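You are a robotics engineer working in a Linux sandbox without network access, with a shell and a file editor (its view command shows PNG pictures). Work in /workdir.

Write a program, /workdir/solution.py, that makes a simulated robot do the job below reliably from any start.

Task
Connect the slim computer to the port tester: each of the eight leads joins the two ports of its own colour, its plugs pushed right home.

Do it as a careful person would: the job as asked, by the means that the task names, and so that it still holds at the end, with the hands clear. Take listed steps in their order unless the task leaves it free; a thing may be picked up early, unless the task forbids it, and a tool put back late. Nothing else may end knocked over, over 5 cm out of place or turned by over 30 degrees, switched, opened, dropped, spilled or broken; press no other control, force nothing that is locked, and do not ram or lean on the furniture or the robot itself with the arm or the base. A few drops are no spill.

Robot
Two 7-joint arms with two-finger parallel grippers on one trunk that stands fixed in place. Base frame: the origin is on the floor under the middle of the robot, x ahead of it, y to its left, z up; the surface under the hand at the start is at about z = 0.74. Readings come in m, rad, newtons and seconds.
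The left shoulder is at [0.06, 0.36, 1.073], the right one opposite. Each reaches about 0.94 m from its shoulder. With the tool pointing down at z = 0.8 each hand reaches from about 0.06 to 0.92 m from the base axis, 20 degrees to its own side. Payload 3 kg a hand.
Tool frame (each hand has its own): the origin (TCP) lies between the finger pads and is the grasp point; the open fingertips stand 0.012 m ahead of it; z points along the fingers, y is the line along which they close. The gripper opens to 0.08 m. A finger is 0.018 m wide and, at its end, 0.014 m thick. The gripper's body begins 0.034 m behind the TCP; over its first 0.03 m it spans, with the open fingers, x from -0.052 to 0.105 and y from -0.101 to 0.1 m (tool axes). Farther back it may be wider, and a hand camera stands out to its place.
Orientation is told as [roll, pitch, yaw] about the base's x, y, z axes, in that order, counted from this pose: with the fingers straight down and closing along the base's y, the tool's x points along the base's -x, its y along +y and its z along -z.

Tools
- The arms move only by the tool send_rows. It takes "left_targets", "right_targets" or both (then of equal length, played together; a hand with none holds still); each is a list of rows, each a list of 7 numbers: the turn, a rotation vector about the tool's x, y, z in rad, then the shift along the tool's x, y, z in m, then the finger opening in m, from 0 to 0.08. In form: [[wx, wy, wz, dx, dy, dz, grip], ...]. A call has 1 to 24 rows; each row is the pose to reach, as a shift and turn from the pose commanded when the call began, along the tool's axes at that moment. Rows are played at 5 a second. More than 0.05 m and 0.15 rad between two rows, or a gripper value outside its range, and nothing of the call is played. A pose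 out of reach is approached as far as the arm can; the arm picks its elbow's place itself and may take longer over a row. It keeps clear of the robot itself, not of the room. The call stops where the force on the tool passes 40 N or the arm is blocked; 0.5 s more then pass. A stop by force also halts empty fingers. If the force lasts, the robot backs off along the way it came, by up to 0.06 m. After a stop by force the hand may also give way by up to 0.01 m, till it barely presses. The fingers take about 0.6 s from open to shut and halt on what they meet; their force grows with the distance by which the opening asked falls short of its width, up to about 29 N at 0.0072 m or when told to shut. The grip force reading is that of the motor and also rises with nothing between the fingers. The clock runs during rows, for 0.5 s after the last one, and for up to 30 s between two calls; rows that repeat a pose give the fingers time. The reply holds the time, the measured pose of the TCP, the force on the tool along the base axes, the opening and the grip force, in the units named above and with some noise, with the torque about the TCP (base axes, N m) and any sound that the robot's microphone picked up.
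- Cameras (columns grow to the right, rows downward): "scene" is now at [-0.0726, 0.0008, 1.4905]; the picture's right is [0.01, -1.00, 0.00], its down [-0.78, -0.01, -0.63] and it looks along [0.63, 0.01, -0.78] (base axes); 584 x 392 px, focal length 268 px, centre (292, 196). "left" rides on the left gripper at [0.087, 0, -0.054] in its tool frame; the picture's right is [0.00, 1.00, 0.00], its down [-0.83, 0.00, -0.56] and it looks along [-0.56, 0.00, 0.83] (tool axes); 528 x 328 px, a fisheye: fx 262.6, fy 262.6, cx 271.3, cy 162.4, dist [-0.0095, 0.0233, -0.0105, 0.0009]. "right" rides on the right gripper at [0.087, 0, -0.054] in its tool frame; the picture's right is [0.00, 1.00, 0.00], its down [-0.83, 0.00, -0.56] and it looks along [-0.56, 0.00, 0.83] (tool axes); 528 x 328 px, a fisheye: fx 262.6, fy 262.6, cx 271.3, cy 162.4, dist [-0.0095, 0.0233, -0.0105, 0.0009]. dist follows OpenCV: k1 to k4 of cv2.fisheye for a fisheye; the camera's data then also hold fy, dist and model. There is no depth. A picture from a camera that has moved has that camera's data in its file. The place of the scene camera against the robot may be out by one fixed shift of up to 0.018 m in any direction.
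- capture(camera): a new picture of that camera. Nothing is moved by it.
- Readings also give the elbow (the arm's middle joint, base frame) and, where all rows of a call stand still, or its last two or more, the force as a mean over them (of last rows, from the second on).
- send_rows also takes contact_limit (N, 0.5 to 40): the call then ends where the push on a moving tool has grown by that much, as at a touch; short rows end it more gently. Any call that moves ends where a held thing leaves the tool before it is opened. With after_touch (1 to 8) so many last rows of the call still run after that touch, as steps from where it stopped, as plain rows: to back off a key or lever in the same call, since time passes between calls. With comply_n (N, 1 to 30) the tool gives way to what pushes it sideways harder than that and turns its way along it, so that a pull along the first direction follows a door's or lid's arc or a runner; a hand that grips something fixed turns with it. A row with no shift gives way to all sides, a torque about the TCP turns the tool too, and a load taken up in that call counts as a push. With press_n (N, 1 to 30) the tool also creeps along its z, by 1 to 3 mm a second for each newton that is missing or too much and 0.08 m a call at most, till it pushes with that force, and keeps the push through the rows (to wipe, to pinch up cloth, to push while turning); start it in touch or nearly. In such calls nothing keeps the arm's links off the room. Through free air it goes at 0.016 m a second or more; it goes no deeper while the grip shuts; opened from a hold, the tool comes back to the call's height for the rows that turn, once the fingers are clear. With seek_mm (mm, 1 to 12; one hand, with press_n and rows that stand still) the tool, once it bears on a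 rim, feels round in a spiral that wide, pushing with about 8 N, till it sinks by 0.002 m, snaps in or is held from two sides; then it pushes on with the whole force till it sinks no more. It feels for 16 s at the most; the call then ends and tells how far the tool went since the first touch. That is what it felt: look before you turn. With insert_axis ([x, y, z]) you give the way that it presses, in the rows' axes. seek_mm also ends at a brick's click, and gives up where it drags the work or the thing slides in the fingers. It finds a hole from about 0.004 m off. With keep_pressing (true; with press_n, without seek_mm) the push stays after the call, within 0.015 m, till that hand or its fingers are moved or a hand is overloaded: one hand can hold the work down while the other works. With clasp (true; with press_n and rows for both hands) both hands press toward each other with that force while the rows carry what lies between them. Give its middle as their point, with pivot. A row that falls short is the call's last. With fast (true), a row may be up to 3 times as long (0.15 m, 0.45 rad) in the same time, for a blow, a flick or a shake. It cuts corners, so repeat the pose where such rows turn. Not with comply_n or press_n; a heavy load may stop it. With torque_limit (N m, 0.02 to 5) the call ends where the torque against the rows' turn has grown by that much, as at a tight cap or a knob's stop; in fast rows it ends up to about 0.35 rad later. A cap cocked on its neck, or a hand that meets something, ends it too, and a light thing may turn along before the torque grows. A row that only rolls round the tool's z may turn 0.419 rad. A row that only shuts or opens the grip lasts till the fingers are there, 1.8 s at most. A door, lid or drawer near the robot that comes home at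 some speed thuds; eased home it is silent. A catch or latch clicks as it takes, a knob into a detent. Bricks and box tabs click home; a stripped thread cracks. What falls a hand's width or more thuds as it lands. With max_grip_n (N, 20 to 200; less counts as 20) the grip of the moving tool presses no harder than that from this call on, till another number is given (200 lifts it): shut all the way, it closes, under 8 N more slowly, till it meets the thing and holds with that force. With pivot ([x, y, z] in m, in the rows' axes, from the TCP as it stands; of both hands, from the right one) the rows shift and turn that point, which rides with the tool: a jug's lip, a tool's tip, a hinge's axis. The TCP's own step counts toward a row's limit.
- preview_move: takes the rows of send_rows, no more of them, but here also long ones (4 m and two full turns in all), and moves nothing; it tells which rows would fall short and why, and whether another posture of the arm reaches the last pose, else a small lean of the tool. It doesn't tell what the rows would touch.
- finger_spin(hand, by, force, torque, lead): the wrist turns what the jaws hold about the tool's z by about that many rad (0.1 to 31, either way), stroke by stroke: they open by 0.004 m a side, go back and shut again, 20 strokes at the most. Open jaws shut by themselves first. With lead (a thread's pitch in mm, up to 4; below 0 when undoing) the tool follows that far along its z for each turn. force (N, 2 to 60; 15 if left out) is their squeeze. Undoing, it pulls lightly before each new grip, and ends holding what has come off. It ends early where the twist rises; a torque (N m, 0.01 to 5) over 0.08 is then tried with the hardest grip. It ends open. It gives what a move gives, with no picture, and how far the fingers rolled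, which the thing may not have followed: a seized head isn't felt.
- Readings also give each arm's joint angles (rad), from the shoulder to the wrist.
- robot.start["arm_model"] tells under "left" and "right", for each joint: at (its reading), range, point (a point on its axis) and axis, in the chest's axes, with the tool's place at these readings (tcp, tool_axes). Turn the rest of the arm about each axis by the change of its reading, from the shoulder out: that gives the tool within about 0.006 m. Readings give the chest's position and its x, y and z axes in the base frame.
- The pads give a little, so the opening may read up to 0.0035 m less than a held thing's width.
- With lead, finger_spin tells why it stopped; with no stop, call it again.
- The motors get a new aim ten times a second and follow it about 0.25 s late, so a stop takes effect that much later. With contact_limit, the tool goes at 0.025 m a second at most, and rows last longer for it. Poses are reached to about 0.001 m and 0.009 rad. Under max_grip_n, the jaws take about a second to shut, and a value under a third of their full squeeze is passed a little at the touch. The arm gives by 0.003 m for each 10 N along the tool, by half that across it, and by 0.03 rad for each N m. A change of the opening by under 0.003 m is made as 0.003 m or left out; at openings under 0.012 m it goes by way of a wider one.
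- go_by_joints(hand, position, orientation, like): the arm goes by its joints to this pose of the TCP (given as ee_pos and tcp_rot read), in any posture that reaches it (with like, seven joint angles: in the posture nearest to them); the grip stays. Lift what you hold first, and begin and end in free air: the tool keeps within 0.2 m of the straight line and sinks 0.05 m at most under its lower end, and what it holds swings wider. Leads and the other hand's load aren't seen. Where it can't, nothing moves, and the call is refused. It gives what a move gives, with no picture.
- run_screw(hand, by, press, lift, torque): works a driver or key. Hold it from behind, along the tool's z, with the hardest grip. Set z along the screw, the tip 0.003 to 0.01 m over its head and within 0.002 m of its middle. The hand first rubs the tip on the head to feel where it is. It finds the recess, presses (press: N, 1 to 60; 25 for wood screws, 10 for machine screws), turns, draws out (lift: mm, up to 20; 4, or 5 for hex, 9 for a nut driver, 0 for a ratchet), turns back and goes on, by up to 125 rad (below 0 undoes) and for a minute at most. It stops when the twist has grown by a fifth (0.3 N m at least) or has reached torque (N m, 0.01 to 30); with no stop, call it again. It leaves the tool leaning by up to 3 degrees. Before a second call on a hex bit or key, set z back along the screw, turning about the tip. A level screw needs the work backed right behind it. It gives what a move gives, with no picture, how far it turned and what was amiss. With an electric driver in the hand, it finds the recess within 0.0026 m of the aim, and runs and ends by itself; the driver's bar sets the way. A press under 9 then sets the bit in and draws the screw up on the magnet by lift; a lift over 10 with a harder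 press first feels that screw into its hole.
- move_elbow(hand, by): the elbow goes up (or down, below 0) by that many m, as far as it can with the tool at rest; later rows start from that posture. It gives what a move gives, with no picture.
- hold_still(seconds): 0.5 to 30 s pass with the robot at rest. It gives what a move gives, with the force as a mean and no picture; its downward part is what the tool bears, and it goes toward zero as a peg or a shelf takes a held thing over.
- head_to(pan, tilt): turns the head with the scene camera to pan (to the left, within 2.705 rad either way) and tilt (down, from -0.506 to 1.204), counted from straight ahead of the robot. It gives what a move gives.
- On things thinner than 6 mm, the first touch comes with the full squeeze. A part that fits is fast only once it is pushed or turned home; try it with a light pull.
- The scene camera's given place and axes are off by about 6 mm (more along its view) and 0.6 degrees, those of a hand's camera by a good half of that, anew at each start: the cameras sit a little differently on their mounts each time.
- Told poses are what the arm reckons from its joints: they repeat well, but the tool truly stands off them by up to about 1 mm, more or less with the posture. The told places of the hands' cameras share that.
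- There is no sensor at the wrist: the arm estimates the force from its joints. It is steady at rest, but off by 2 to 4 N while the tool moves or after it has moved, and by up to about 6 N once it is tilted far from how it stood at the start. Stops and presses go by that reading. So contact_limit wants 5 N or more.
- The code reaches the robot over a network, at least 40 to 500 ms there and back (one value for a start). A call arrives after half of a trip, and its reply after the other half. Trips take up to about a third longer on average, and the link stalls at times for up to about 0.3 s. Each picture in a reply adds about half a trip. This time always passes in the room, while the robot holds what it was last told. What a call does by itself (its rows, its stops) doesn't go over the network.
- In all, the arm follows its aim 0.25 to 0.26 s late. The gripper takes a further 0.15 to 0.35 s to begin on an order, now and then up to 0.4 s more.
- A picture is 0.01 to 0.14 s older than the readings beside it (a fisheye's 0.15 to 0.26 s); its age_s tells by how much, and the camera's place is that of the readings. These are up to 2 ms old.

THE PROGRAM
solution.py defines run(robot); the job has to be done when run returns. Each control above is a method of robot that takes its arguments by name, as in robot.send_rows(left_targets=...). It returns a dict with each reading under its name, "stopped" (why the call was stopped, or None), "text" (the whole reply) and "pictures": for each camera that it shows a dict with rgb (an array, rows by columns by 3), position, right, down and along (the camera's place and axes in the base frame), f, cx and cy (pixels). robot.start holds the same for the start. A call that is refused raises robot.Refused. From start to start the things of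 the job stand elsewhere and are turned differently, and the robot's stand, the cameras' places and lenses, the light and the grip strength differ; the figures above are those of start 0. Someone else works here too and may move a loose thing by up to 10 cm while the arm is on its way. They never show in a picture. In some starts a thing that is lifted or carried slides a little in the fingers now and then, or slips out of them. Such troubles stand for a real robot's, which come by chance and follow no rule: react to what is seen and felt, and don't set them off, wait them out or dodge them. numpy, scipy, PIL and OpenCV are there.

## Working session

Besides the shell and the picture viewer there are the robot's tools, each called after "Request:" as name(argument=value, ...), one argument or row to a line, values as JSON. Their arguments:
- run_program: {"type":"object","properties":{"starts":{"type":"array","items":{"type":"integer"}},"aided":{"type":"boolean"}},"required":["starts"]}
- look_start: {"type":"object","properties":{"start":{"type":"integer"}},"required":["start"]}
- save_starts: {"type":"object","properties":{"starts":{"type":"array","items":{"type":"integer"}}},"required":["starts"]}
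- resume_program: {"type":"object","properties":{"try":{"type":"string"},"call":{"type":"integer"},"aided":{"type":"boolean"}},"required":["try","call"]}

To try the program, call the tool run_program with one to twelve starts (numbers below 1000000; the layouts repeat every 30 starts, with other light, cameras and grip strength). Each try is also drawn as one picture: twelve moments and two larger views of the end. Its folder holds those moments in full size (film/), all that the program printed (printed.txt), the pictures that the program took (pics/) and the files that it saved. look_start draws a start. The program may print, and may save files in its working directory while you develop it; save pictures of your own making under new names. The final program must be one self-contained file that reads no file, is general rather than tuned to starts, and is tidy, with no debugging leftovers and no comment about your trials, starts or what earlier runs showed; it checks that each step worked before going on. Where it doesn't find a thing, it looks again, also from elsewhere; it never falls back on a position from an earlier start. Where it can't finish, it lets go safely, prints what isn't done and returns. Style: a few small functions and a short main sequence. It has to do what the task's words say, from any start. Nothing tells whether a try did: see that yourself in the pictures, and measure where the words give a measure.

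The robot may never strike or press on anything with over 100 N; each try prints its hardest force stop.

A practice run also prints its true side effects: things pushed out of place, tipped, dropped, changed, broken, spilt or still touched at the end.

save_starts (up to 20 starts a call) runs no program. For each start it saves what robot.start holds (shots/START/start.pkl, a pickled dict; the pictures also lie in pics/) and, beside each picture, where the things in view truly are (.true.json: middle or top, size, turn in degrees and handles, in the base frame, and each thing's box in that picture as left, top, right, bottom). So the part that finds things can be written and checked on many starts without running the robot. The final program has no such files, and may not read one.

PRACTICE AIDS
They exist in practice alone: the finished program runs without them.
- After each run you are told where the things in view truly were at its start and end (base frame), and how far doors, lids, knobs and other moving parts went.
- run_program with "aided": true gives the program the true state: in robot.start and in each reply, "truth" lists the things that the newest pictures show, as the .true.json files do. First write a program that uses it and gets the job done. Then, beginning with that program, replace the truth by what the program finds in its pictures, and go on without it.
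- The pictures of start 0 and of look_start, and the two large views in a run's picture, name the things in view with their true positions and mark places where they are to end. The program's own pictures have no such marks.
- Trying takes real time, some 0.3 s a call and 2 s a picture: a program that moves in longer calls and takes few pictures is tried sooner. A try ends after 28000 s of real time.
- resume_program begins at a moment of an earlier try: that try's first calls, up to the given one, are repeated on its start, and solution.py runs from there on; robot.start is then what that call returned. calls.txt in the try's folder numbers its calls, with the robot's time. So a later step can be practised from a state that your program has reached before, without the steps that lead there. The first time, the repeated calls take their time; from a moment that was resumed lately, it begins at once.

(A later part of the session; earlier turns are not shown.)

View /workdir/tmp/a.png

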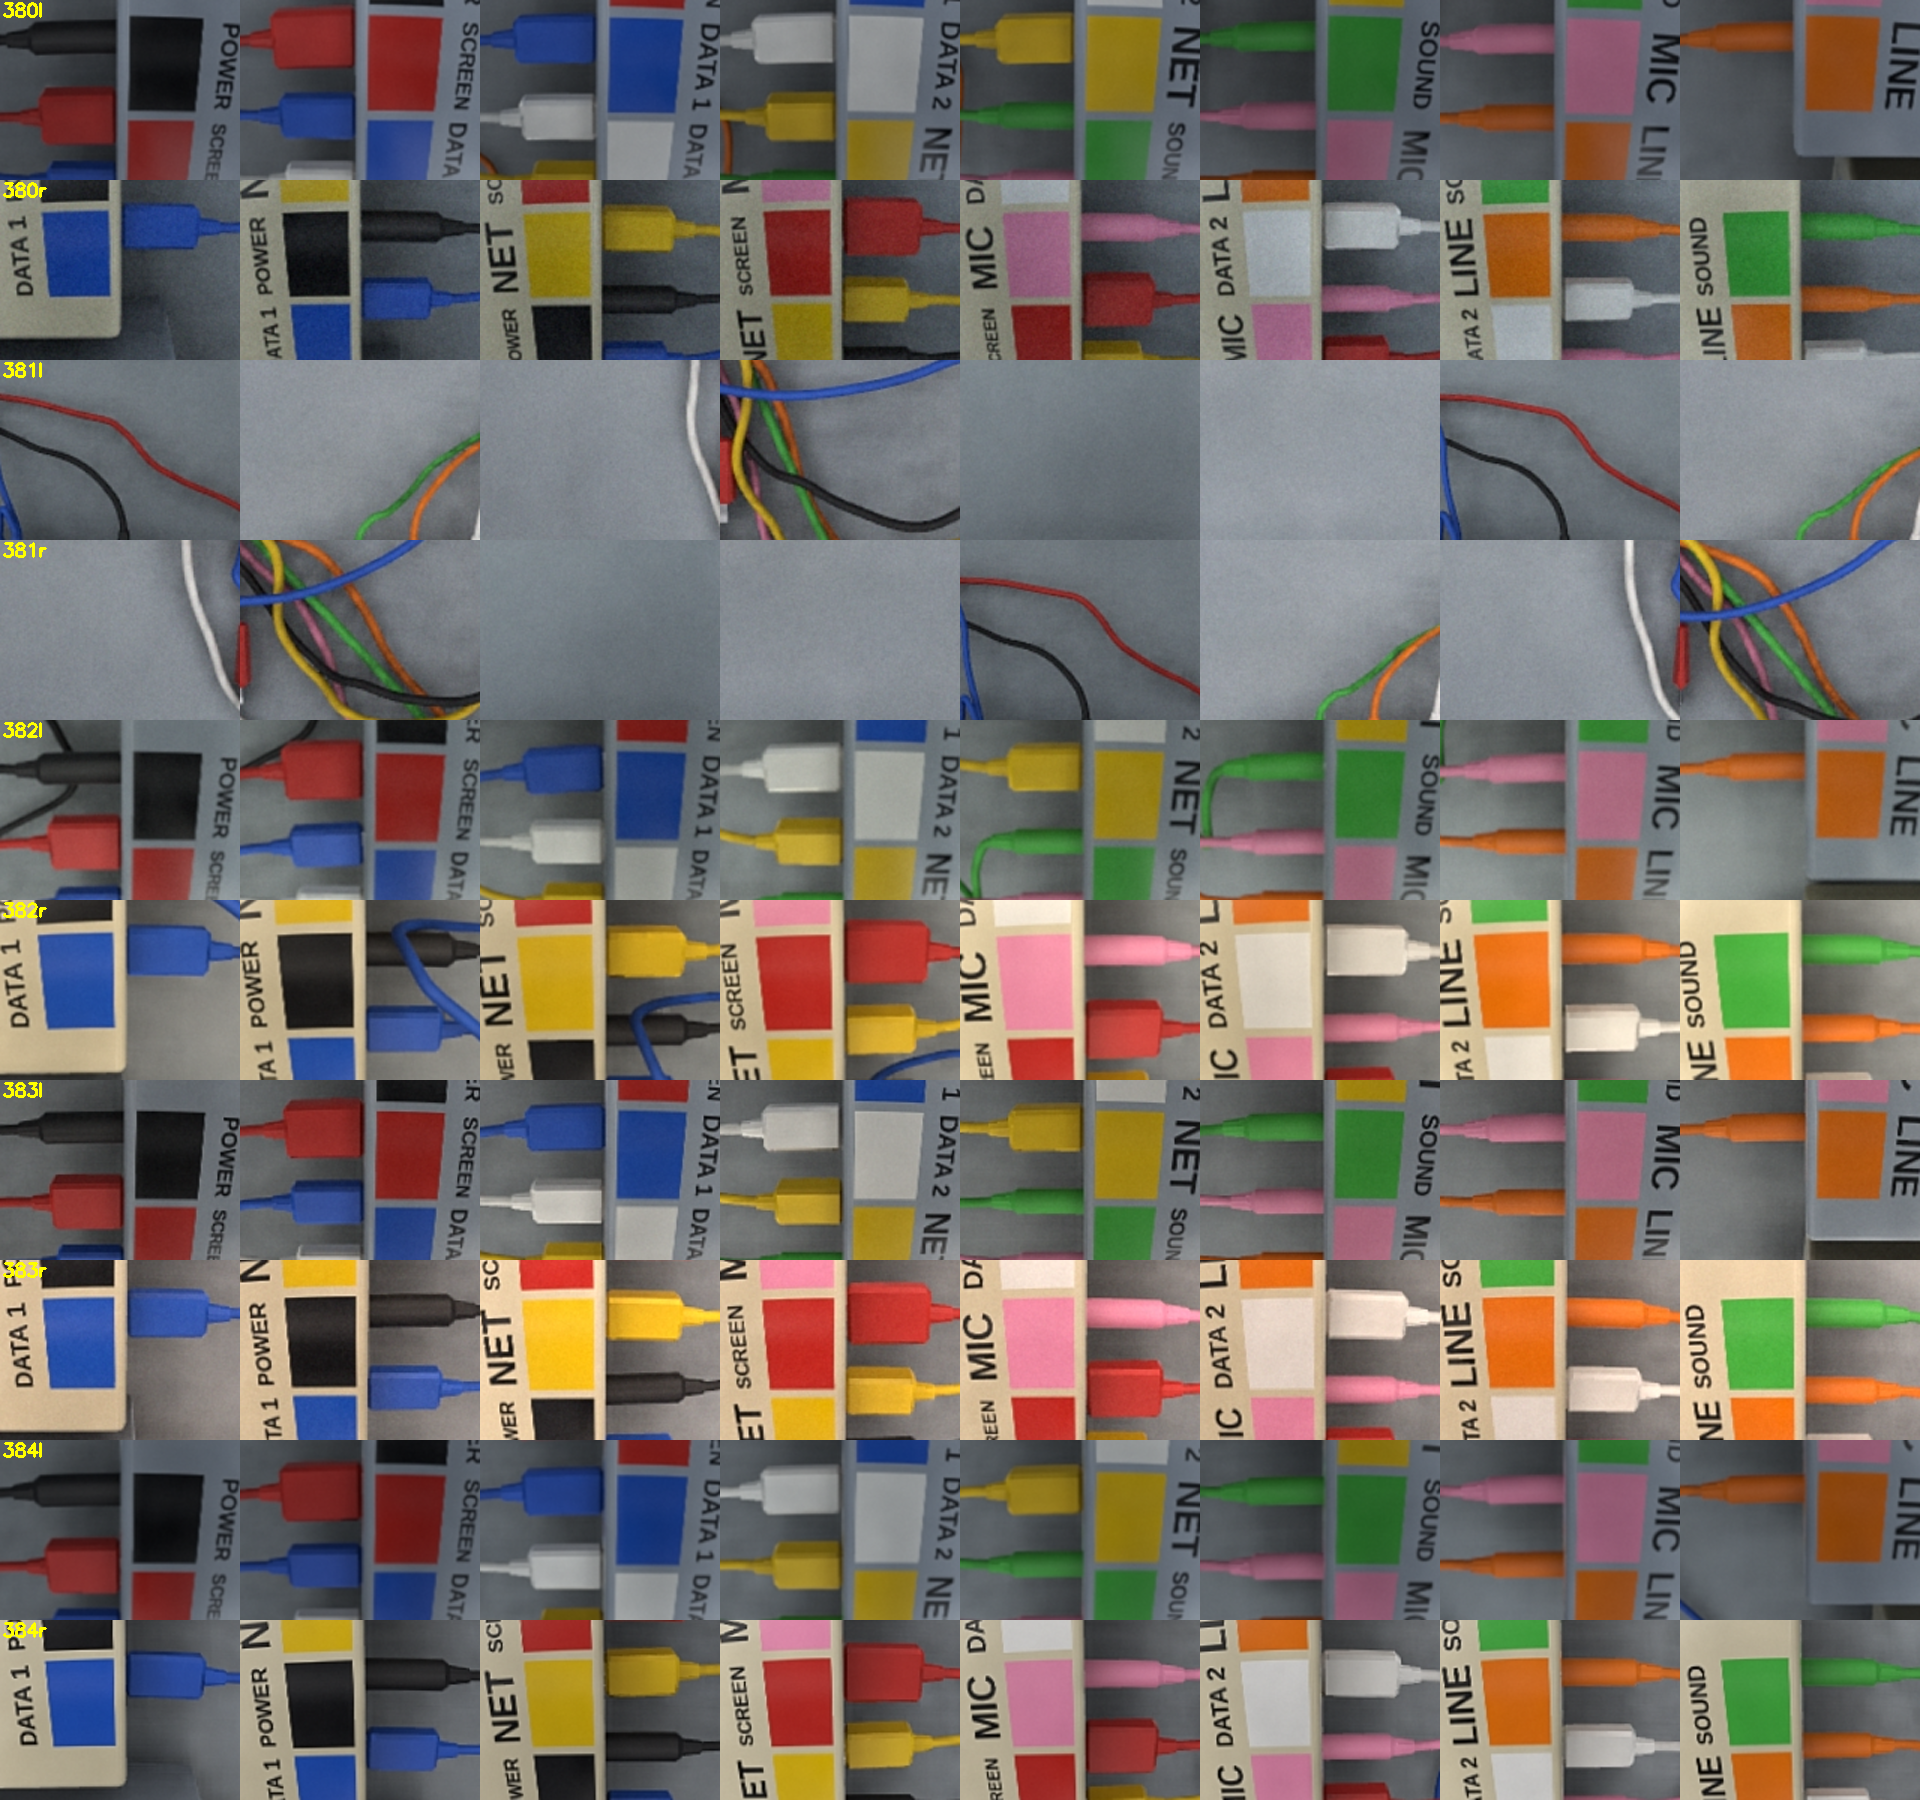

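View /workdir/tmp/b.png

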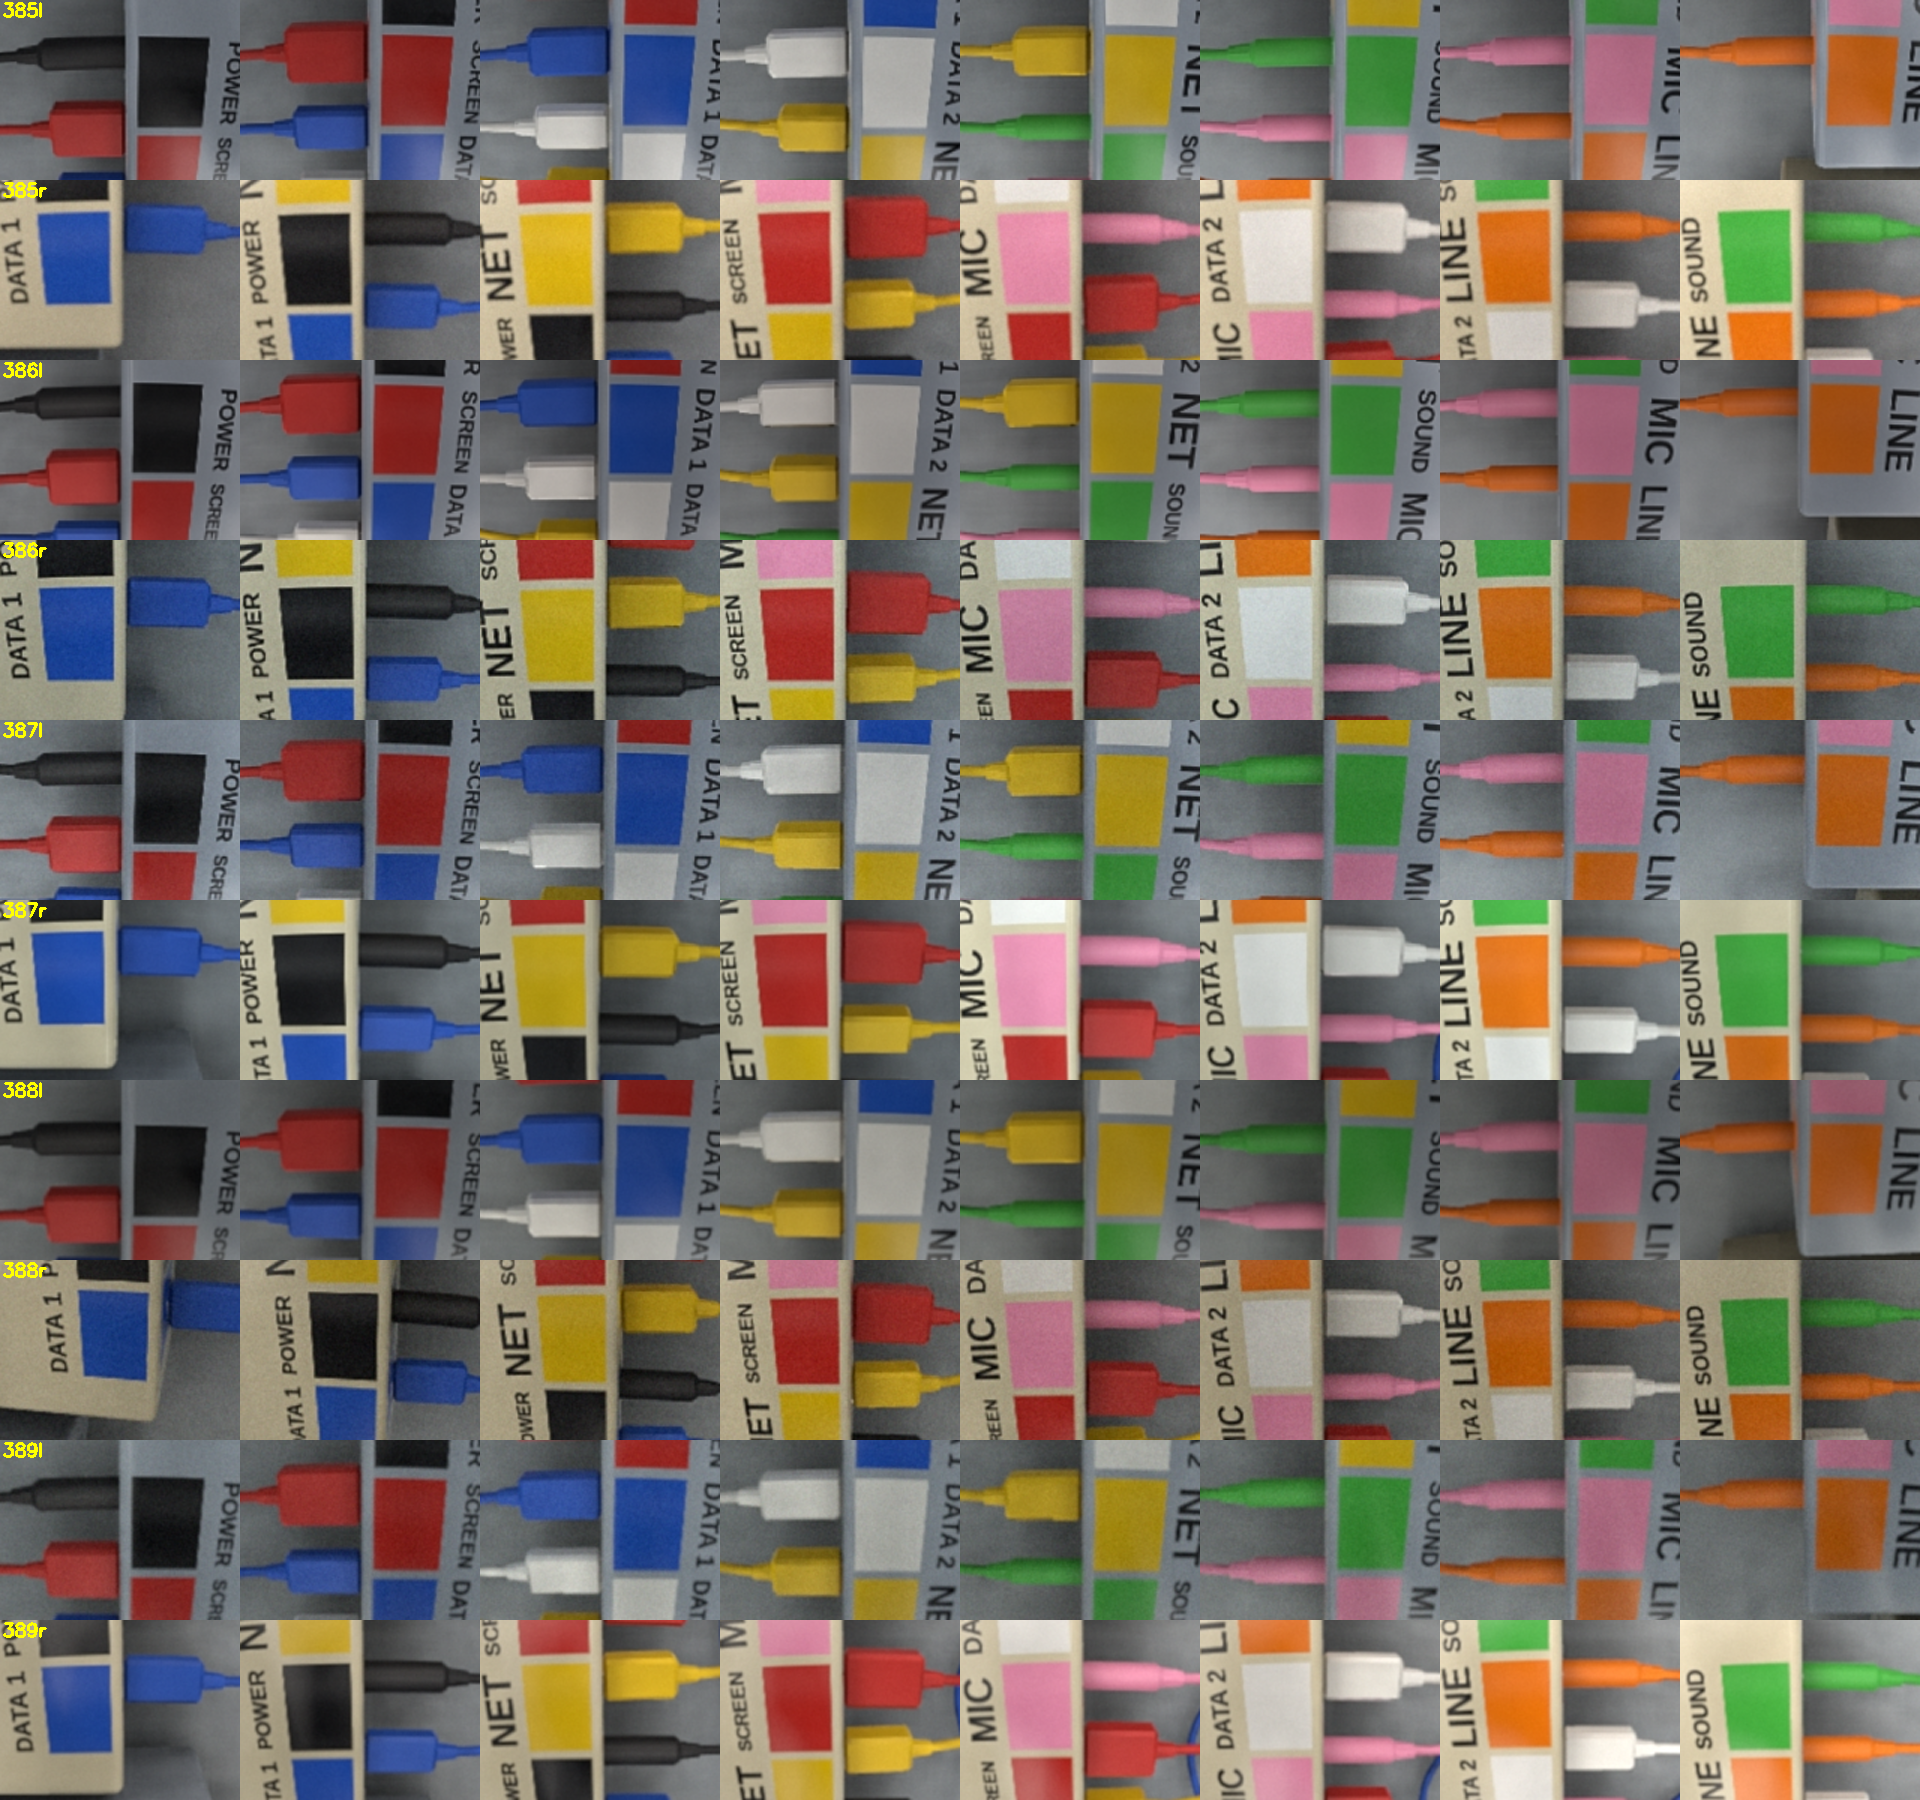

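View /workdir/runs/058_start381/film.png

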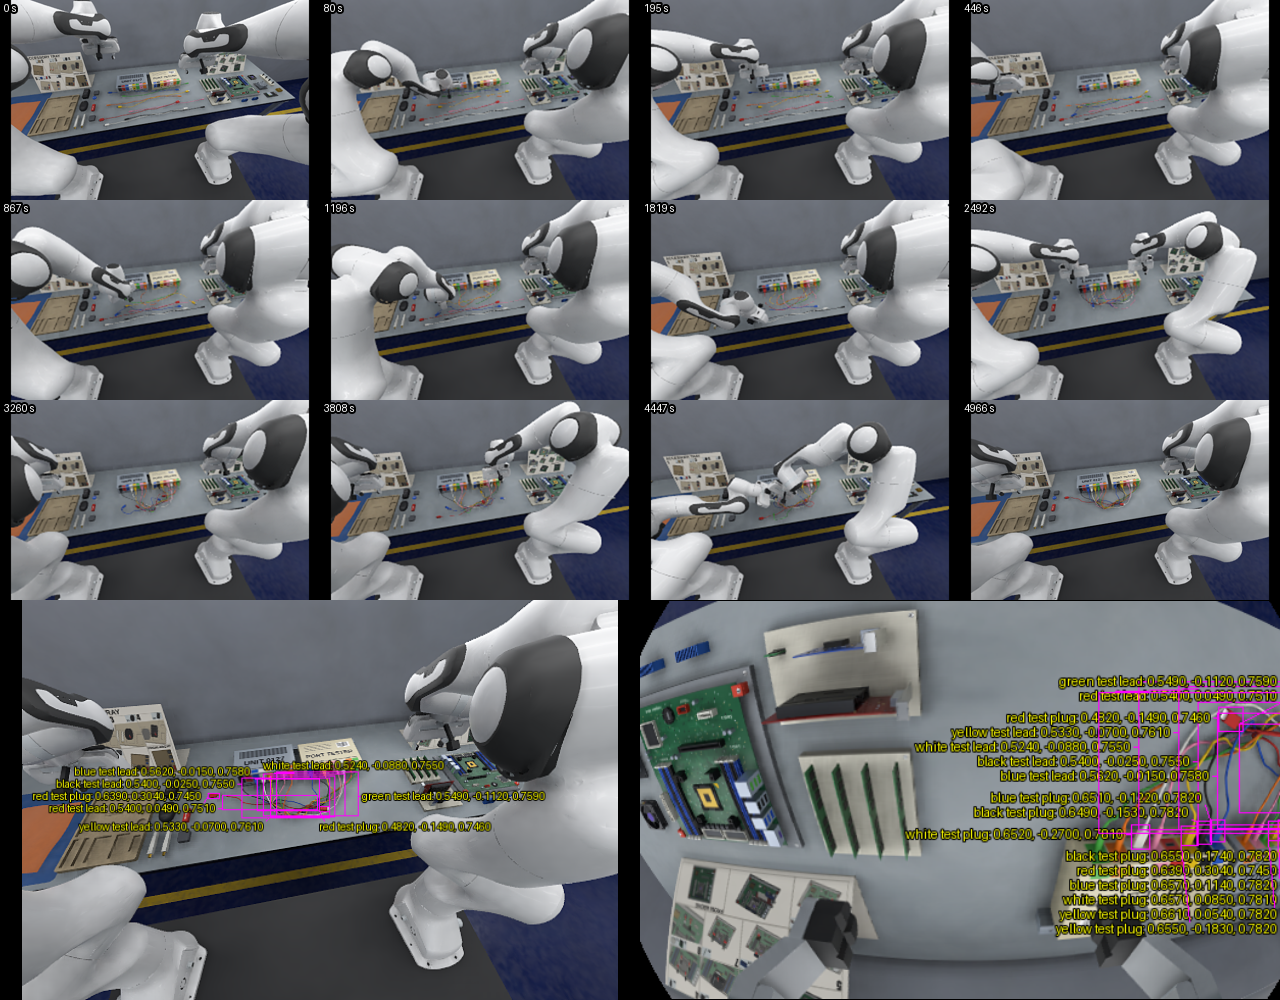

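```bash
cd /workdir; wc -l dev/p*.py; cat dev/p8_main.py
```

```text
  189 dev/p1_core.py
  116 dev/p2_box.py
  238 dev/p3_plug.py
  237 dev/p4_hand.py
  113 dev/p5_look.py
  175 dev/p6_ways.py
  348 dev/p7_handle.py
  201 dev/p8_main.py
   13 dev/plans.py
 1630 total
# ---------------------------------------------------------------- the job

End = namedtuple("End", "hand plug way")
MOST_STEPS = 60


def loose_plugs(hands, plan, plugs, colour):
    """Each hand's loose plug of a lead, going by the likeliest ones seen."""
    free = [hand for hand in hands if colour not in hand.home]
    likely = sorted((plug for plug in plugs if free and plug.colour == colour),
                    key=lambda plug: -plug.score - 0.7 * min(cable_of(plan, plug)[1].max(), 0.45))
    seen = sorted(likely[:len(free)], key=lambda plug: -plug.frame[1, 3])
    if len(seen) < len(free) and seen and local(hands[0].middle(), seen[0].frame[:3, 3])[1] < 0:
        free.reverse()
    found = dict(zip(free, seen))
    for hand, plug in found.items():
        hand.lies[colour] = plug.frame
    for hand in free:
        if hand not in found or found[hand].score < CLEAR:
            found[hand] = cable_end(hand, plan, colour, found.get(hand))
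            hand.lies[colour] = found[hand].frame
    return found


def cable_end(hand, plan, colour, doubtful):
    """A doubtful plug, unless the cable runs on well past it; else a plug where the cable goes out of sight."""
    points, along = trace(plan, colour, hand.other.lead_end(colour))
    if doubtful:
        near = np.linalg.norm(points - doubtful.frame[:3, 3], axis=1) < 0.05
        if not near.any() or along.max() - along[near].max() < 0.05:
            return doubtful
    return Plug(colour, pose(*points[along.argmax()], yaw=heading(hand.box) + hand.out * np.pi / 2) @ pose(0.04), 0)


def loose_ends(hands, plan, plugs):
    """The loose plugs, each with its best way, if any; one where loops will hang also with a way to move it."""
    for colour in COLOURS:
        found = loose_plugs(hands, plan, plugs, colour)
        cramped = len(found) == 2 and apart(*(plug.frame for plug in found.values())) < 0.42
        for hand, plug in found.items():
            ways = [*grasps(hand, plan, plug), *rakes(hand, plan, plug)] if plug.score else []
            ways += tugs(hand, plan, plug)
            way = cheapest(hand, plug, ways, cramped and hand.out * local(hand.middle(), plug.frame[:3, 3])[1] < 0.28)
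            note("  end", colour, hand.side, round(plug.score, 2), np.round([*local(hand.middle(), plug.frame[:3, 3])[:2], heading(plug.frame)], 3), *((way.deed, round(way.cost, 2)) if way else ["NO WAY"]))  # dbg
            yield End(hand, plug, way)
            moves = hand.tries[colour, "move"] + hand.tries[colour, "tug"]
            if way and way.deed == "insert" and exposure(hand, plug.frame) > 0.5 and moves < 2:
                yield End(hand, plug, cheapest(hand, plug, ways, True))


def job_cost(job):
    """First a lead that is pinned or half in, then plugs near the boxes, then easy leads that won't cover plugs."""
    hand, plug, way = job[0]
    ahead, aside, _ = local(hand.middle(), [end.plug.frame[:3, 3] for end in job]).T
    cost = max(end.way.cost + 4 * max(1.1 - end.plug.score, 0) for end in job) - 4 * abs(aside).mean() - 3 * ahead.max()
    cost -= 8 * (plug.colour in hand.other.home) + 20 * hand.pins(plug.colour) + 4 * (plug.colour == hand.pinned)
    cost -= 4 * beside_box(hand, plug) + 1.2 * (ahead.max() > -0.145)
    cost -= 4 * max(exposure(hand, end.plug.frame) for end in job)
    if way.deed != "insert":
        return cost - 6 * (ahead.max() > -0.125)
    others = [frame for owner in (hand, hand.other) for colour, frame in owner.lies.items()
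              if colour not in {plug.colour, *owner.home}]
    return cost + sum((1 + 3 * exposure(hand, frame)) * hangs_over(hand, plug.colour, frame) for frame in others)


def jobs_in_sight(hands, plan, plugs):
    """What can be taken next: all the loose ends of one lead, or one end that has to be freed first."""
    ends = list(loose_ends(hands, plan, plugs))
    stranded = [end for end in ends if not end.way and may_peel(end.hand, end.plug.colour)]
    if stranded and not any(hand.pinned for hand in hands):
        stranded[0].hand.pinned = stranded[0].plug.colour
        note("STRANDED", stranded[0].hand.side, stranded[0].plug.colour)  # dbg
        return jobs_in_sight(hands, plan, plugs)
    ends = [end for end in ends if end.way]
    jobs = [[end] for end in ends if end.way.deed != "insert"]
    for colour in COLOURS:
        ready = [end for end in ends if end.plug.colour == colour and end.way.deed == "insert"]
        if ready and len(ready) == sum(colour not in hand.home for hand in hands):
            jobs.append(sorted(ready, key=lambda end: -end.way.cost))
    return jobs


def take_up(end, plan):
    """Look closely at a plug and lift it, or draw it into the open; tell whether it is held to be inserted."""
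    hand, plug, way = end
    note("JOB", hand.side, plug.colour, way.deed, round(way.cost, 2))  # dbg
    if way.deed not in ("tug", "comb"):
        plug, near = examine(hand, plug)
        doubts = hand.tries[end.plug.colour, "look"]
        unsure = plug is None or plug.score < 0.65 - 0.04 * doubts
        hand.tries[end.plug.colour, "look"] += unsure
        if plug is None or unsure and not doubts:
            way = None
        else:
            ways = [*grasps(hand, near, plug), *rakes(hand, plan, plug)]
            way = cheapest(hand, plug, ways, way.deed != "insert" or unsure)
        note("WAY", way and (way.deed, round(way.cost, 2), way.width, np.round(between(level(plug.frame), way.frame)[[0, 2, 4]], 4)))  # dbg
    hand.lead = end.plug.colour
    done = [way.deed] if way else ["insert", "move", "rake"]
    hand.tries.update({(hand.lead, end.way.deed): 0.5, **{(hand.lead, deed): 1 for deed in done}})
    hand.tried.append((way or end.way).frame)
    if way and way.deed in ("rake", "comb"):
        rake(hand, way)
    elif way and way.deed == "tug":
        tug(hand, way, free_spot(hand, plan, plug.colour))
    elif way and seize(hand, plug, way):
        return haul({hand: [raised(hand.aim, 0.03)]}) and holds(hand) and way.deed == "insert"
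    return False


def lay_aside(hand, plan):
    """Put down what the hand holds, even if the plug has slid out to its cable, and park."""
    if holds(hand, ON_CABLE):
        peel(hand)
    if holds(hand, ON_CABLE):
        put_down(hand, free_spot(hand, plan, hand.held.colour))
    hand.held = None
    hand.set_grip(np.clip(hand.width + 0.006, 0.012, OPEN))
    leave(hand)


def do_job(job, plan):
    """Take the ends and plug them in; one that will not go in is gripped anew with the help of the other hand."""
    hands = [end.hand for end in job]
    park(hands[0].other)
    taken = all(take_up(end, plan) for end in job) and gather(hands)
    if taken:
        hands = [hand for hand in hands if not (holds_ready(hand) and plug_in(hand))]
    for hand in hands:
        helped = taken and not hand.other.held
        if not (helped and any(holds(hand) and regrip(hand) and plug_in(hand) for _ in range(2))):
            lay_aside(hand, plan)


def inspect(hand):
    """Look at each plug that was put in and push back those that have crept out; tell whether all were right home."""
    park(hand.other)
    seats = {colour: look_at_port(hand, colour) for colour in hand.order if colour in hand.home}
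    hand.proud = {colour for colour, seat in seats.items() if seat and seat[0] > 0.0015}
    faults = [colour for colour, seat in seats.items()
              if seat is None or colour in hand.proud and hand.tries[colour, "press"] < 3]
    for colour in faults:
        hand.tries[colour, "press"] += 1
        if seats[colour] is None or not press_home(hand, colour, *seats[colour]):
            hand.home.remove(colour)
    hand.heard.clear()
    return not faults


def advance(hands):
    """Look, and do one step of the job; tell whether there may be more to do."""
    plan, plugs = survey(hands)
    if any(ease_back(hand, plan, plugs) for hand in hands):
        return True
    job = min(jobs_in_sight(hands, plan, plugs), key=job_cost, default=None)
    if job is None or any("pop" in hand.heard for hand in hands):
        intact = all([inspect(hand) for hand in hands])
        return job is not None or not intact
    do_job(job, plan)
    checkpoint(hands)  # dbg
    return True


def find_box(hand):
    if not any(study_box(hand, look) for look in box_looks(hand)):
        raise Stuck(f"No box with eight coloured ports is seen on the {hand.side}.")
    park(hand)


def give_up(hand):
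    """Lay down whatever the hand holds, and draw it back gently."""
    if holds(hand):
        put_down(hand, hand.middle() @ pose(-0.2, hand.out * 0.25, yaw=hand.out * np.pi / 2))
    hand.set_grip(max(hand.width, 0.03))
    hand.go(hand.above(0.15), parking_spot(hand), contact_limit=TAUT)


def report(hand):
    missing = [colour for colour in COLOURS if colour not in hand.home - hand.proud]
    if missing:
        print(f"Not plugged right home on the {hand.side}:", ", ".join(missing))


def run(robot):
    hands = left, right = Hand(robot, "left"), Hand(robot, "right")
    left.other, right.other = right, left
    try:
        park(*hands)
        for hand in hands:
            find_box(hand)
        find_edge(hands)
        for _ in range(MOST_STEPS):
            if not advance(hands):
                break
        park(*hands)
    except (Stuck, robot.Refused) as trouble:
        print("Stopped:", trouble)
        for hand in hands:
            give_up(hand)
    for hand in hands:
        report(hand)
```

```bash
cd /workdir; cat dev/p7_handle.py
```

```text
# ---------------------------------------------------------------- handling a plug

Held = namedtuple("Held", "colour frame width square ready")
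THINNEST, ON_CABLE = 0.0045, 0.0015  # the least openings at which the fingers hold a plug, or its cable


def ease_to(hand, frame, limit=9):
    """Go gently to a pose; tell whether nothing was in the way."""
    hand.go(frame, step=0.003, rest=1, contact_limit=limit)
    note("down", np.round(between(frame, hand.tool) * 1000, 1), hand.force, hand.joints)  # dbg
    return np.linalg.norm(between(frame, hand.tool)[:3]) < 0.0025


def seize(hand, plug, way):
    """Take a plug from above or, if the fingers land on a neighbour, sliding in from ahead; tell whether it is held."""
    hand.grip = way.width + 0.006
    hand.go(hand.above(0.09), raised(way.frame, 0.075))
    for ahead in (0, 0.05, 0.075):
        spot = pose(*ahead * level(plug.frame)[:3, 0]) @ way.frame
        if not (hand.fits(spot) and hand.reach(raised(spot, 0.016))):
            break
        if ease_to(hand, spot):
            if ahead: hand.look(); note("SLIDE", ahead)  # dbg
            return (not ahead or ease_to(hand, way.frame, 12)) and shut_on(hand, plug, way)
        hand.look()  # dbg
        hand.go(raised(spot, 0.016))
    return False


def shut_on(hand, plug, way):
    """Shut the fingers and note how the plug sits in them."""
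    kind, frame = KINDS[plug.colour], plug.frame
    if way.width == RELIEF_WIDTH:
        grip_relief(hand)
        finger_fronts = place(hand.tool, grid([FINGER_WIDE / 2], [0], [0, -FINGER_TIP]))
        frame = frame @ pose(kind.body + 0.0005 + local(frame, finger_fronts)[:, 0].max())
    else:
        hand.set_grip(0)
    frame = np.linalg.inv(hand.tool) @ frame
    (x, _, z), (roll, pitch, _) = frame[:3, 3], angles(frame)
    square = -0.0018 < hand.width - way.width < 0.0008
    sits = pose(x, 0, z, roll * (way.width == RELIEF_WIDTH and abs(roll) < 0.3), pitch)
    hand.held = Held(plug.colour, sits, hand.width, square, square and way.direct) if hand.width > THINNEST else None
    note("took", hand.side, plug.colour, hand.width, np.array([x, z, roll, pitch]), hand.force)  # dbg
    if not square or SCENES: hand.look()  # dbg
    return holds(hand)


def grip_relief(hand):
    """Shut the fingers on a strain relief, right up against the plug's body, where it is thickest."""
    last = 0
    for _ in range(3):
        hand.set_grip(RELIEF_WIDTH + 0.003)
        hand.go(pose(*0.003 * level(hand.aim)[:3, 0]) @ hand.aim, step=0.002, rest=1)
        hand.set_grip(0)
        note("   relief", hand.width)  # dbg
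        if hand.width > RELIEF_WIDTH - 0.0005 or hand.width < last + 0.00015:
            break
        last = hand.width


def holds(hand, least=THINNEST):
    return hand.held is not None and hand.width > least


def holds_ready(hand):
    """Whether the plug was taken fit to be inserted, and still sits so."""
    return holds(hand) and hand.held.ready and abs(hand.width - hand.held.width) < 0.0015


def carrying(hand, frame):
    """The hand's pose that puts the held plug at a frame."""
    return frame @ np.linalg.inv(hand.held.frame)


def work_loose(hand, turn):
    """Give way to a cable that is caught on the fingers, and slant them for it to slide off."""
    pull = np.arctan2(hand.force[1], hand.force[0])
    slack = pose(*hand.aim[:2, 3] + 0.04 * np.array([np.cos(pull), np.sin(pull)]), TABLE + 0.13, yaw=heading(hand.aim))
    pivot = pose(*slack[:3, 3], yaw=pull + turn)
    hand.grip = OPEN
    for frame in filter(hand.fits, (slack, pivot @ pose(pitch=-0.7) @ np.linalg.inv(pivot) @ slack)):
        hand.go(frame, contact_limit=TAUT + 4)


def leave(hand):
    """Take the empty hand away from the table, opening it on the way so that no lead is dragged along."""
    for turn in (0, 1.6, -1.6, 3.1) * 2:
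        hand.go(hand.above(0.1), contact_limit=TAUT)
        if not hand.stopped:
            hand.grip = OPEN
            hand.go(hand.above(0.15), parking_spot(hand), contact_limit=TAUT)
        if not hand.stopped:
            return park(hand)
        note("CAUGHT", hand.side, hand.numbers(hand.aim), hand.force); hand.look()  # dbg
        work_loose(hand, turn)
    raise Stuck(f"A lead is caught on the {hand.side} hand.")


def peels(hand, colour):
    return hand.tries[colour, "peel"] + hand.other.tries[colour, "peel"]


def may_peel(hand, colour):
    """Whether a lead may be drawn out by one end: nothing is plugged in yet, and it has not been tried too often."""
    return not (hand.home or hand.other.home) and peels(hand, colour) < 6


def peel(hand):
    """If the lead in hand is held fast by a box, draw it out sideways, folding it back along the box's face."""
    ahead, aside, _ = local(hand.middle(), hand.aim[:3, 3]) * (1, hand.out, 1)
    route = [(ahead - 0.08, aside), (-0.16, aside - 0.2), (-0.28, aside - 0.2), (-0.28, min(aside, 0.36))]
    if hand.pins(hand.lead):
        hand.tries[hand.lead, "peel"] += 1
        spots = place(hand.middle(), [(np.clip(x, -0.28, ahead), hand.out * y, 0.05) for x, y in route])
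        haul({hand: [pose(*spot, yaw=heading(hand.aim)) for spot in spots]})
        note("PEELED", hand.width, hand.force); hand.look()  # dbg


def put_down(hand, spot):
    """Carry the held plug low, first away from the boxes, and lay it down as near a spot as its lead allows."""
    kind = KINDS[hand.held.colour]
    height = kind.height if hand.held.square else kind.width
    at = carrying(hand, pose(*spot[:2, 3], TABLE + height / 2 + 0.0005, yaw=heading(spot)))
    fingertips = place(at, grid(fan(FINGER_WIDE / 2, 2), [0], [-FINGER_TIP]))
    at = raised(at, max(TABLE + 0.0015 - fingertips[:, 2].min(), 0))
    over = raised(at, 0.055)
    clear = pose(min(over[0, 3], hand.aim[0, 3]), hand.aim[1, 3], over[2, 3], 0, *angles(hand.aim)[1:])
    haul({hand: [clear, over, raised(at, 0.015)]})
    hand.go(raised(hand.aim, at[2, 3] - hand.aim[2, 3]), step=0.004, contact_limit=8)
    hand.lies[hand.held.colour] = level(hand.tool @ hand.held.frame)
    note("put", hand.numbers(at), np.round(between(at, hand.tool) * 1000, 1), hand.width)  # dbg


def rake(hand, way):
    hand.grip = 0.006
    hand.go(hand.above(0.11), raised(way.frame, 0.1))
    if hand.reach(raised(way.frame, 0.02)):
        hand.go(way.frame, step=0.004, rest=1, contact_limit=12)
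        note("rake down", np.round(between(way.frame, hand.tool) * 1000, 1), hand.force, round(apart(way.frame, way.end), 3))  # dbg
        hand.look()  # dbg
        hand.go(raised(way.end, max(hand.tool[2, 3] - way.end[2, 3] - 0.002, 0)), step=0.008, contact_limit=20)
        hand.look()  # dbg
    hand.go(raised(hand.aim, 0.015), step=0.005)


def tethered(hand, frame, length):
    """The pose, drawn in so that this much cable reaches it if the lead's other end is home."""
    if hand.lead not in hand.other.home:
        return frame
    offset = (frame - hand.other.lead_end(hand.lead))[:3, 3]
    return pose(*offset * min(length / np.linalg.norm(offset) - 1, 0)) @ frame


def tug(hand, way, spot):
    """Lift a plug by its cable and lower it onto a spot."""
    hand.grip = 0.018
    if hand.go(hand.above(0.11), raised(way.frame, 0.09), raised(way.frame, 0.03), step=0.03):
        hand.go(way.frame, step=0.003, rest=1, contact_limit=9)
        hand.set_grip(0)
        note("tug", hand.width, np.round(between(way.frame, hand.tool) * 1000, 1), hand.numbers(way.frame), hand.numbers(spot), way.end[0, 3])  # dbg
        hand.look()  # dbg
        if hand.width > ON_CABLE and haul({hand: [raised(hand.aim, 0.04)]}, step=0.003):
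            peel(hand)
            down, height = raised(spot @ way.end, 0.03), min(-way.end[0, 3], 0.2)
            halfway = pose(*(hand.aim + down)[:2, 3] / 2, TABLE + 0.03 + height, yaw=heading(hand.aim))
            route = (halfway, raised(down @ pose(0.03), height), down)
            haul({hand: [tethered(hand, frame, LEAD + way.end[0, 3] - 0.04) for frame in route]}, step=0.003)
        hand.look()  # dbg


def ease_back(hand, plan, plugs):
    """If the hand's box stands on a lead, note which one and push the box back a little; tell whether it was pushed."""
    lifted = place(hand.box, SLOTS[[0, -1]])[:, 2].max() - TABLE - PORT_HEIGHT
    leads = overlaps(hand, plan, plugs).items()
    colour, depths = max(leads, key=lambda lead: lead[1].max(), default=(None, np.full(2, -1)))
    hand.pinned = colour if lifted > 0.0022 and depths.max() > -0.02 and may_peel(hand, colour) else None
    length = min(max(depths.max(), 0) + 0.01, 0.036 - apart(hand.box, hand.first_box))
    note("overlap", hand.side, np.round(np.array([depths[0], depths[-1], lifted, depths.max()]) * 1000, 1), hand.pinned)  # dbg
    if not hand.pinned or peels(hand, colour) or hand.tries["box"] >= 3 or length < 0.005:
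        return False
    touch = level(hand.box) @ pose(0, np.clip(depths[-1] - depths[0], -0.04, 0.04), 0.016)
    slanted = pose(pitch=-0.5) @ pose(-FINGER_WIDE / 2, 0, FINGER_TIP)
    before, after = (touch @ pose(ahead) @ slanted for ahead in (-0.01, length + 0.004))
    park(hand.other)
    hand.grip = 0
    hand.go(hand.above(0.15), raised(before, 0.07), before, step=0.025)
    hand.tries["box"] += 1 if hand.go(after, step=0.002, rest=1, contact_limit=33) else 3
    note("shoved", np.round((hand.tool - after)[:3, 3] * 1000, 1), hand.force)  # dbg
    hand.go(before, step=0.015)
    return True


def take_back(hand, plug, overlap):
    """Grip a plug as its port needs, clear of the other hand's fingers, which reach so far along it."""
    kind = KINDS[plug.colour]
    back, width = max(kind.body - 0.005, overlap + FINGER_WIDE / 2 + 0.006), kind.width
    if narrow_port(hand, plug.colour):
        back, width = kind.body + FINGER_WIDE / 2 + 0.002, RELIEF_WIDTH
    way = Way("insert", 0, plug.frame @ upright_grasp(hand, plug.colour, back), width, direct=True)
    hand.reach(way.frame)
    hand.look()  # dbg
    shut_on(hand, plug, way)


def hand_over(hand):
    """The other hand takes the held plug by its nose, which squares it, turns it flat if need be and gives it back."""
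    helper, colour, meeting = hand.other, hand.held.colour, hand.tool @ hand.held.frame
    kind, overlap = KINDS[colour], min(-np.linalg.inv(hand.held.frame)[0, 3] - FINGER_WIDE / 2 - 0.006, 0.014)
    nose = pose(FINGER_TIP - overlap, pitch=np.pi / 2) @ pose(yaw=hand.out * np.pi / 2)
    helper.grip = 0.032
    if helper.go(meeting @ pose(0.07) @ nose, step=0.03) and helper.reach(meeting @ nose):
        helper.set_grip(0)
        note("regrip", helper.width, hand.width, np.round(between(meeting @ nose, helper.tool) * 1000, 1), helper.force, helper.joints, hand.joints)  # dbg
        helper.look()  # dbg
        if helper.width > kind.height - 0.003:
            hand.set_grip(0.032)
            hand.held = None
            helper.go(helper.aim, rest=2)
            turn = hand.out * np.pi / 2 * (not kind.round and helper.width > (kind.width + kind.height) / 2 - 0.0007)
            helper.go(*(helper.aim @ pose(yaw=yaw) for yaw in np.linspace(0, turn, 14)), rest=2)
            note("regrip2", helper.width, turn, helper.joints)  # dbg
            take_back(hand, Plug(colour, helper.tool @ np.linalg.inv(nose @ pose(yaw=turn)), 1), overlap)
        helper.set_grip(0.032)
    helper.go(helper.aim @ pose(z=0.07), step=0.015)
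    park(helper)


def regrip(hand):
    """Offer the held plug to the other hand, for a new grip on it; tell whether it is then fit to be inserted."""
    offer = carrying(hand, hand.middle() @ pose(-0.17, hand.out * 0.12, 0.13, pitch=-0.75, yaw=-hand.out * np.pi / 2))
    hand.held, straight = hand.held._replace(ready=False), hand.joints[5] < 0.9
    if straight:  # a wrist this straight would flip over on the way
        hand.read(hand.robot.move_elbow(hand=hand.side, by=-0.13))
    offered = haul({hand: [hand.above(0.12), level(offer)]}) and hand.go(offer, rest=2, contact_limit=hand.pull() + 6)
    if offered and holds(hand):
        hand_over(hand)
    waiting = holds(hand) and gather([hand])
    if straight:
        hand.read(hand.robot.move_elbow(hand=hand.side, by=0.13))
    return waiting and holds_ready(hand)


def gather(hands):
    """Carry the held plugs together to where they wait in front of their boxes."""
    def route(hand):
        wait = carrying(hand, hand.middle() @ pose(-0.13, hand.out * 0.22, 0.09, yaw=hand.out * 0.6))
        return [pose(*0.2 * (wait - hand.aim)[:2, 3]) @ hand.above(0.09), wait]

    return haul({hand: route(hand) for hand in hands})


def check_grip(hand, view):
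    """Allow for what the held plug has moved in the fingers; tell whether it is fit to be inserted."""
    held = hand.held
    higher, roll, ragged = front_edge(view, Plug(held.colour, hand.tool @ held.frame, 1))
    note("   edge", round(higher * 1000, 1), round(roll, 3), round(ragged * 1000, 2))  # dbg
    flat, doubt = not KINDS[held.colour].round, 0.01 if hand.width < 0.007 else 0.025
    if abs(higher) > 0.0035 or flat and (ragged > 0.00025 or abs(roll) > 0.18):
        return False
    higher, roll = higher - np.clip(higher, -0.0007, 0.0007), roll - np.clip(roll, -doubt, doubt)
    hand.held = held._replace(frame=held.frame @ pose(z=higher, roll=flat * roll))
    return True


def wiggle(hand):
    """Take the hand once round a small oval along the box's face."""
    oval = [hand.box[:3, 1:3] @ (0.0012 * np.cos(t), 0.0018 * np.sin(t)) for t in np.arange(9) * np.pi / 4]
    hand.go(*(pose(*shift) @ hand.aim for shift in oval), hand.aim)


def push(hand, home, latched=False):
    """Push the held plug straight in, step by step, and wiggle it if it jams; tell how far it is past home."""
    hand.heard.discard("snap")
    axis, idle, rim = hand.box[:3, 0], hand.force, 0.002 - KINDS[hand.held.colour].tip
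    ahead = depth = (hand.aim - home)[:3, 3] @ axis
    jams = 0
    for _ in range(20):
        force, gain = (idle - hand.force) @ axis, (hand.tool - home)[:3, 3] @ axis - depth
        depth, jams = depth + gain, jams + 1 if force > 16.5 and gain < 0.0005 else 0
        note("   push", np.round(ahead * 1000, 1), np.round((hand.tool - home)[:3, 3] @ hand.box[:3, :3] * 1000, 1), np.round(hand.force @ hand.box[:3, :3], 1), hand.width, jams)  # dbg
        enough = 12 if latched or "snap" in hand.heard else 11 if depth < rim else 30
        if depth > 0.0035 or jams == 3 or force > enough:
            break
        if jams:
            wiggle(hand)
        step = np.clip((20 - force) / 2800, 0, 0.002)
        ahead += step
        if not hand.go(raised(pose(*ahead * axis) @ home, SAG * max(force + 1400 * step, 0)), rest=1):
            break
    hand.go(hand.tool, rest=1)
    return depth


def feel_way_in(hand):
    """Try the port's middle and then round it; tell whether the plug snapped home."""
    colour = hand.held.colour
    for offset in ((0, 0), (0, 0.0015), (0, -0.0015), (0.0015, 0), (-0.0015, 0)):
        port = hand.port(colour) @ pose(0, *offset)
        if not hand.reach(carrying(hand, port @ pose(-KINDS[colour].tip - 0.002))) or not holds_ready(hand):
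            break
        depth = push(hand, carrying(hand, port))
        note("pushed", hand.side, colour, offset, round(depth * 1000, 1), hand.heard)  # dbg
        if "snap" in hand.heard or depth > 0:
            return "snap" in hand.heard
        hand.look()  # dbg
    return False


def release(hand):
    """Open the fingers no wider than the neighbouring plugs allow, and slip them off upward."""
    hand.set_grip(max(hand.width + 0.0031, 0.016 if hand.width < 0.007 else 0.012))
    hand.held = None
    hand.go(raised(hand.aim, 0.024), step=0.004)
    note("   off", hand.force)  # dbg


def plug_in(hand):
    """Put the held plug into its port, let go of it and park; if it will not snap home, go back to wait."""
    colour = hand.held.colour
    tip = KINDS[colour].tip
    hover = raised(carrying(hand, hand.port(colour) @ pose(-0.025)), 0.065)
    if haul({hand: [hover]}) and hand.go(hover, rest=1) and holds_ready(hand):
        view = hand.look()
        if follow_box(hand, view) and check_grip(hand, view):
            if haul({hand: [carrying(hand, hand.port(colour) @ pose(-tip - 0.008))]}) and feel_way_in(hand):
                hand.home.add(colour)
                release(hand)
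                leave(hand)
                return True
            hand.go(pose(*-(tip + 0.012) * hand.box[:3, 0]) @ hand.aim, step=0.005)
    gather([hand])
    return False


def press_home(hand, colour, gap, aside):
    """Take a plug that has crept out of its port by its strain relief and push it back; tell whether it was there."""
    plug = Plug(colour, hand.port(colour) @ pose(-gap, aside - np.clip(aside, -0.002, 0.002)), 1)
    grasp = upright_grasp(hand, colour, KINDS[colour].body + 0.013)
    way = Way("insert", 0, raised(plug.frame @ grasp, -0.001), RELIEF_WIDTH)
    hand.grip = 0.016
    hand.go(hand.above(0.12), raised(way.frame, 0.07), raised(way.frame, 0.02), step=0.02)
    note("PRESS", hand.side, colour, gap, aside)  # dbg
    if hand.go(way.frame, step=0.003, rest=1, contact_limit=9) and shut_on(hand, plug, way):
        push(hand, carrying(hand, hand.port(colour)), latched=gap < 0.004)
    there = hand.width > ON_CABLE
    release(hand)
    return there
```

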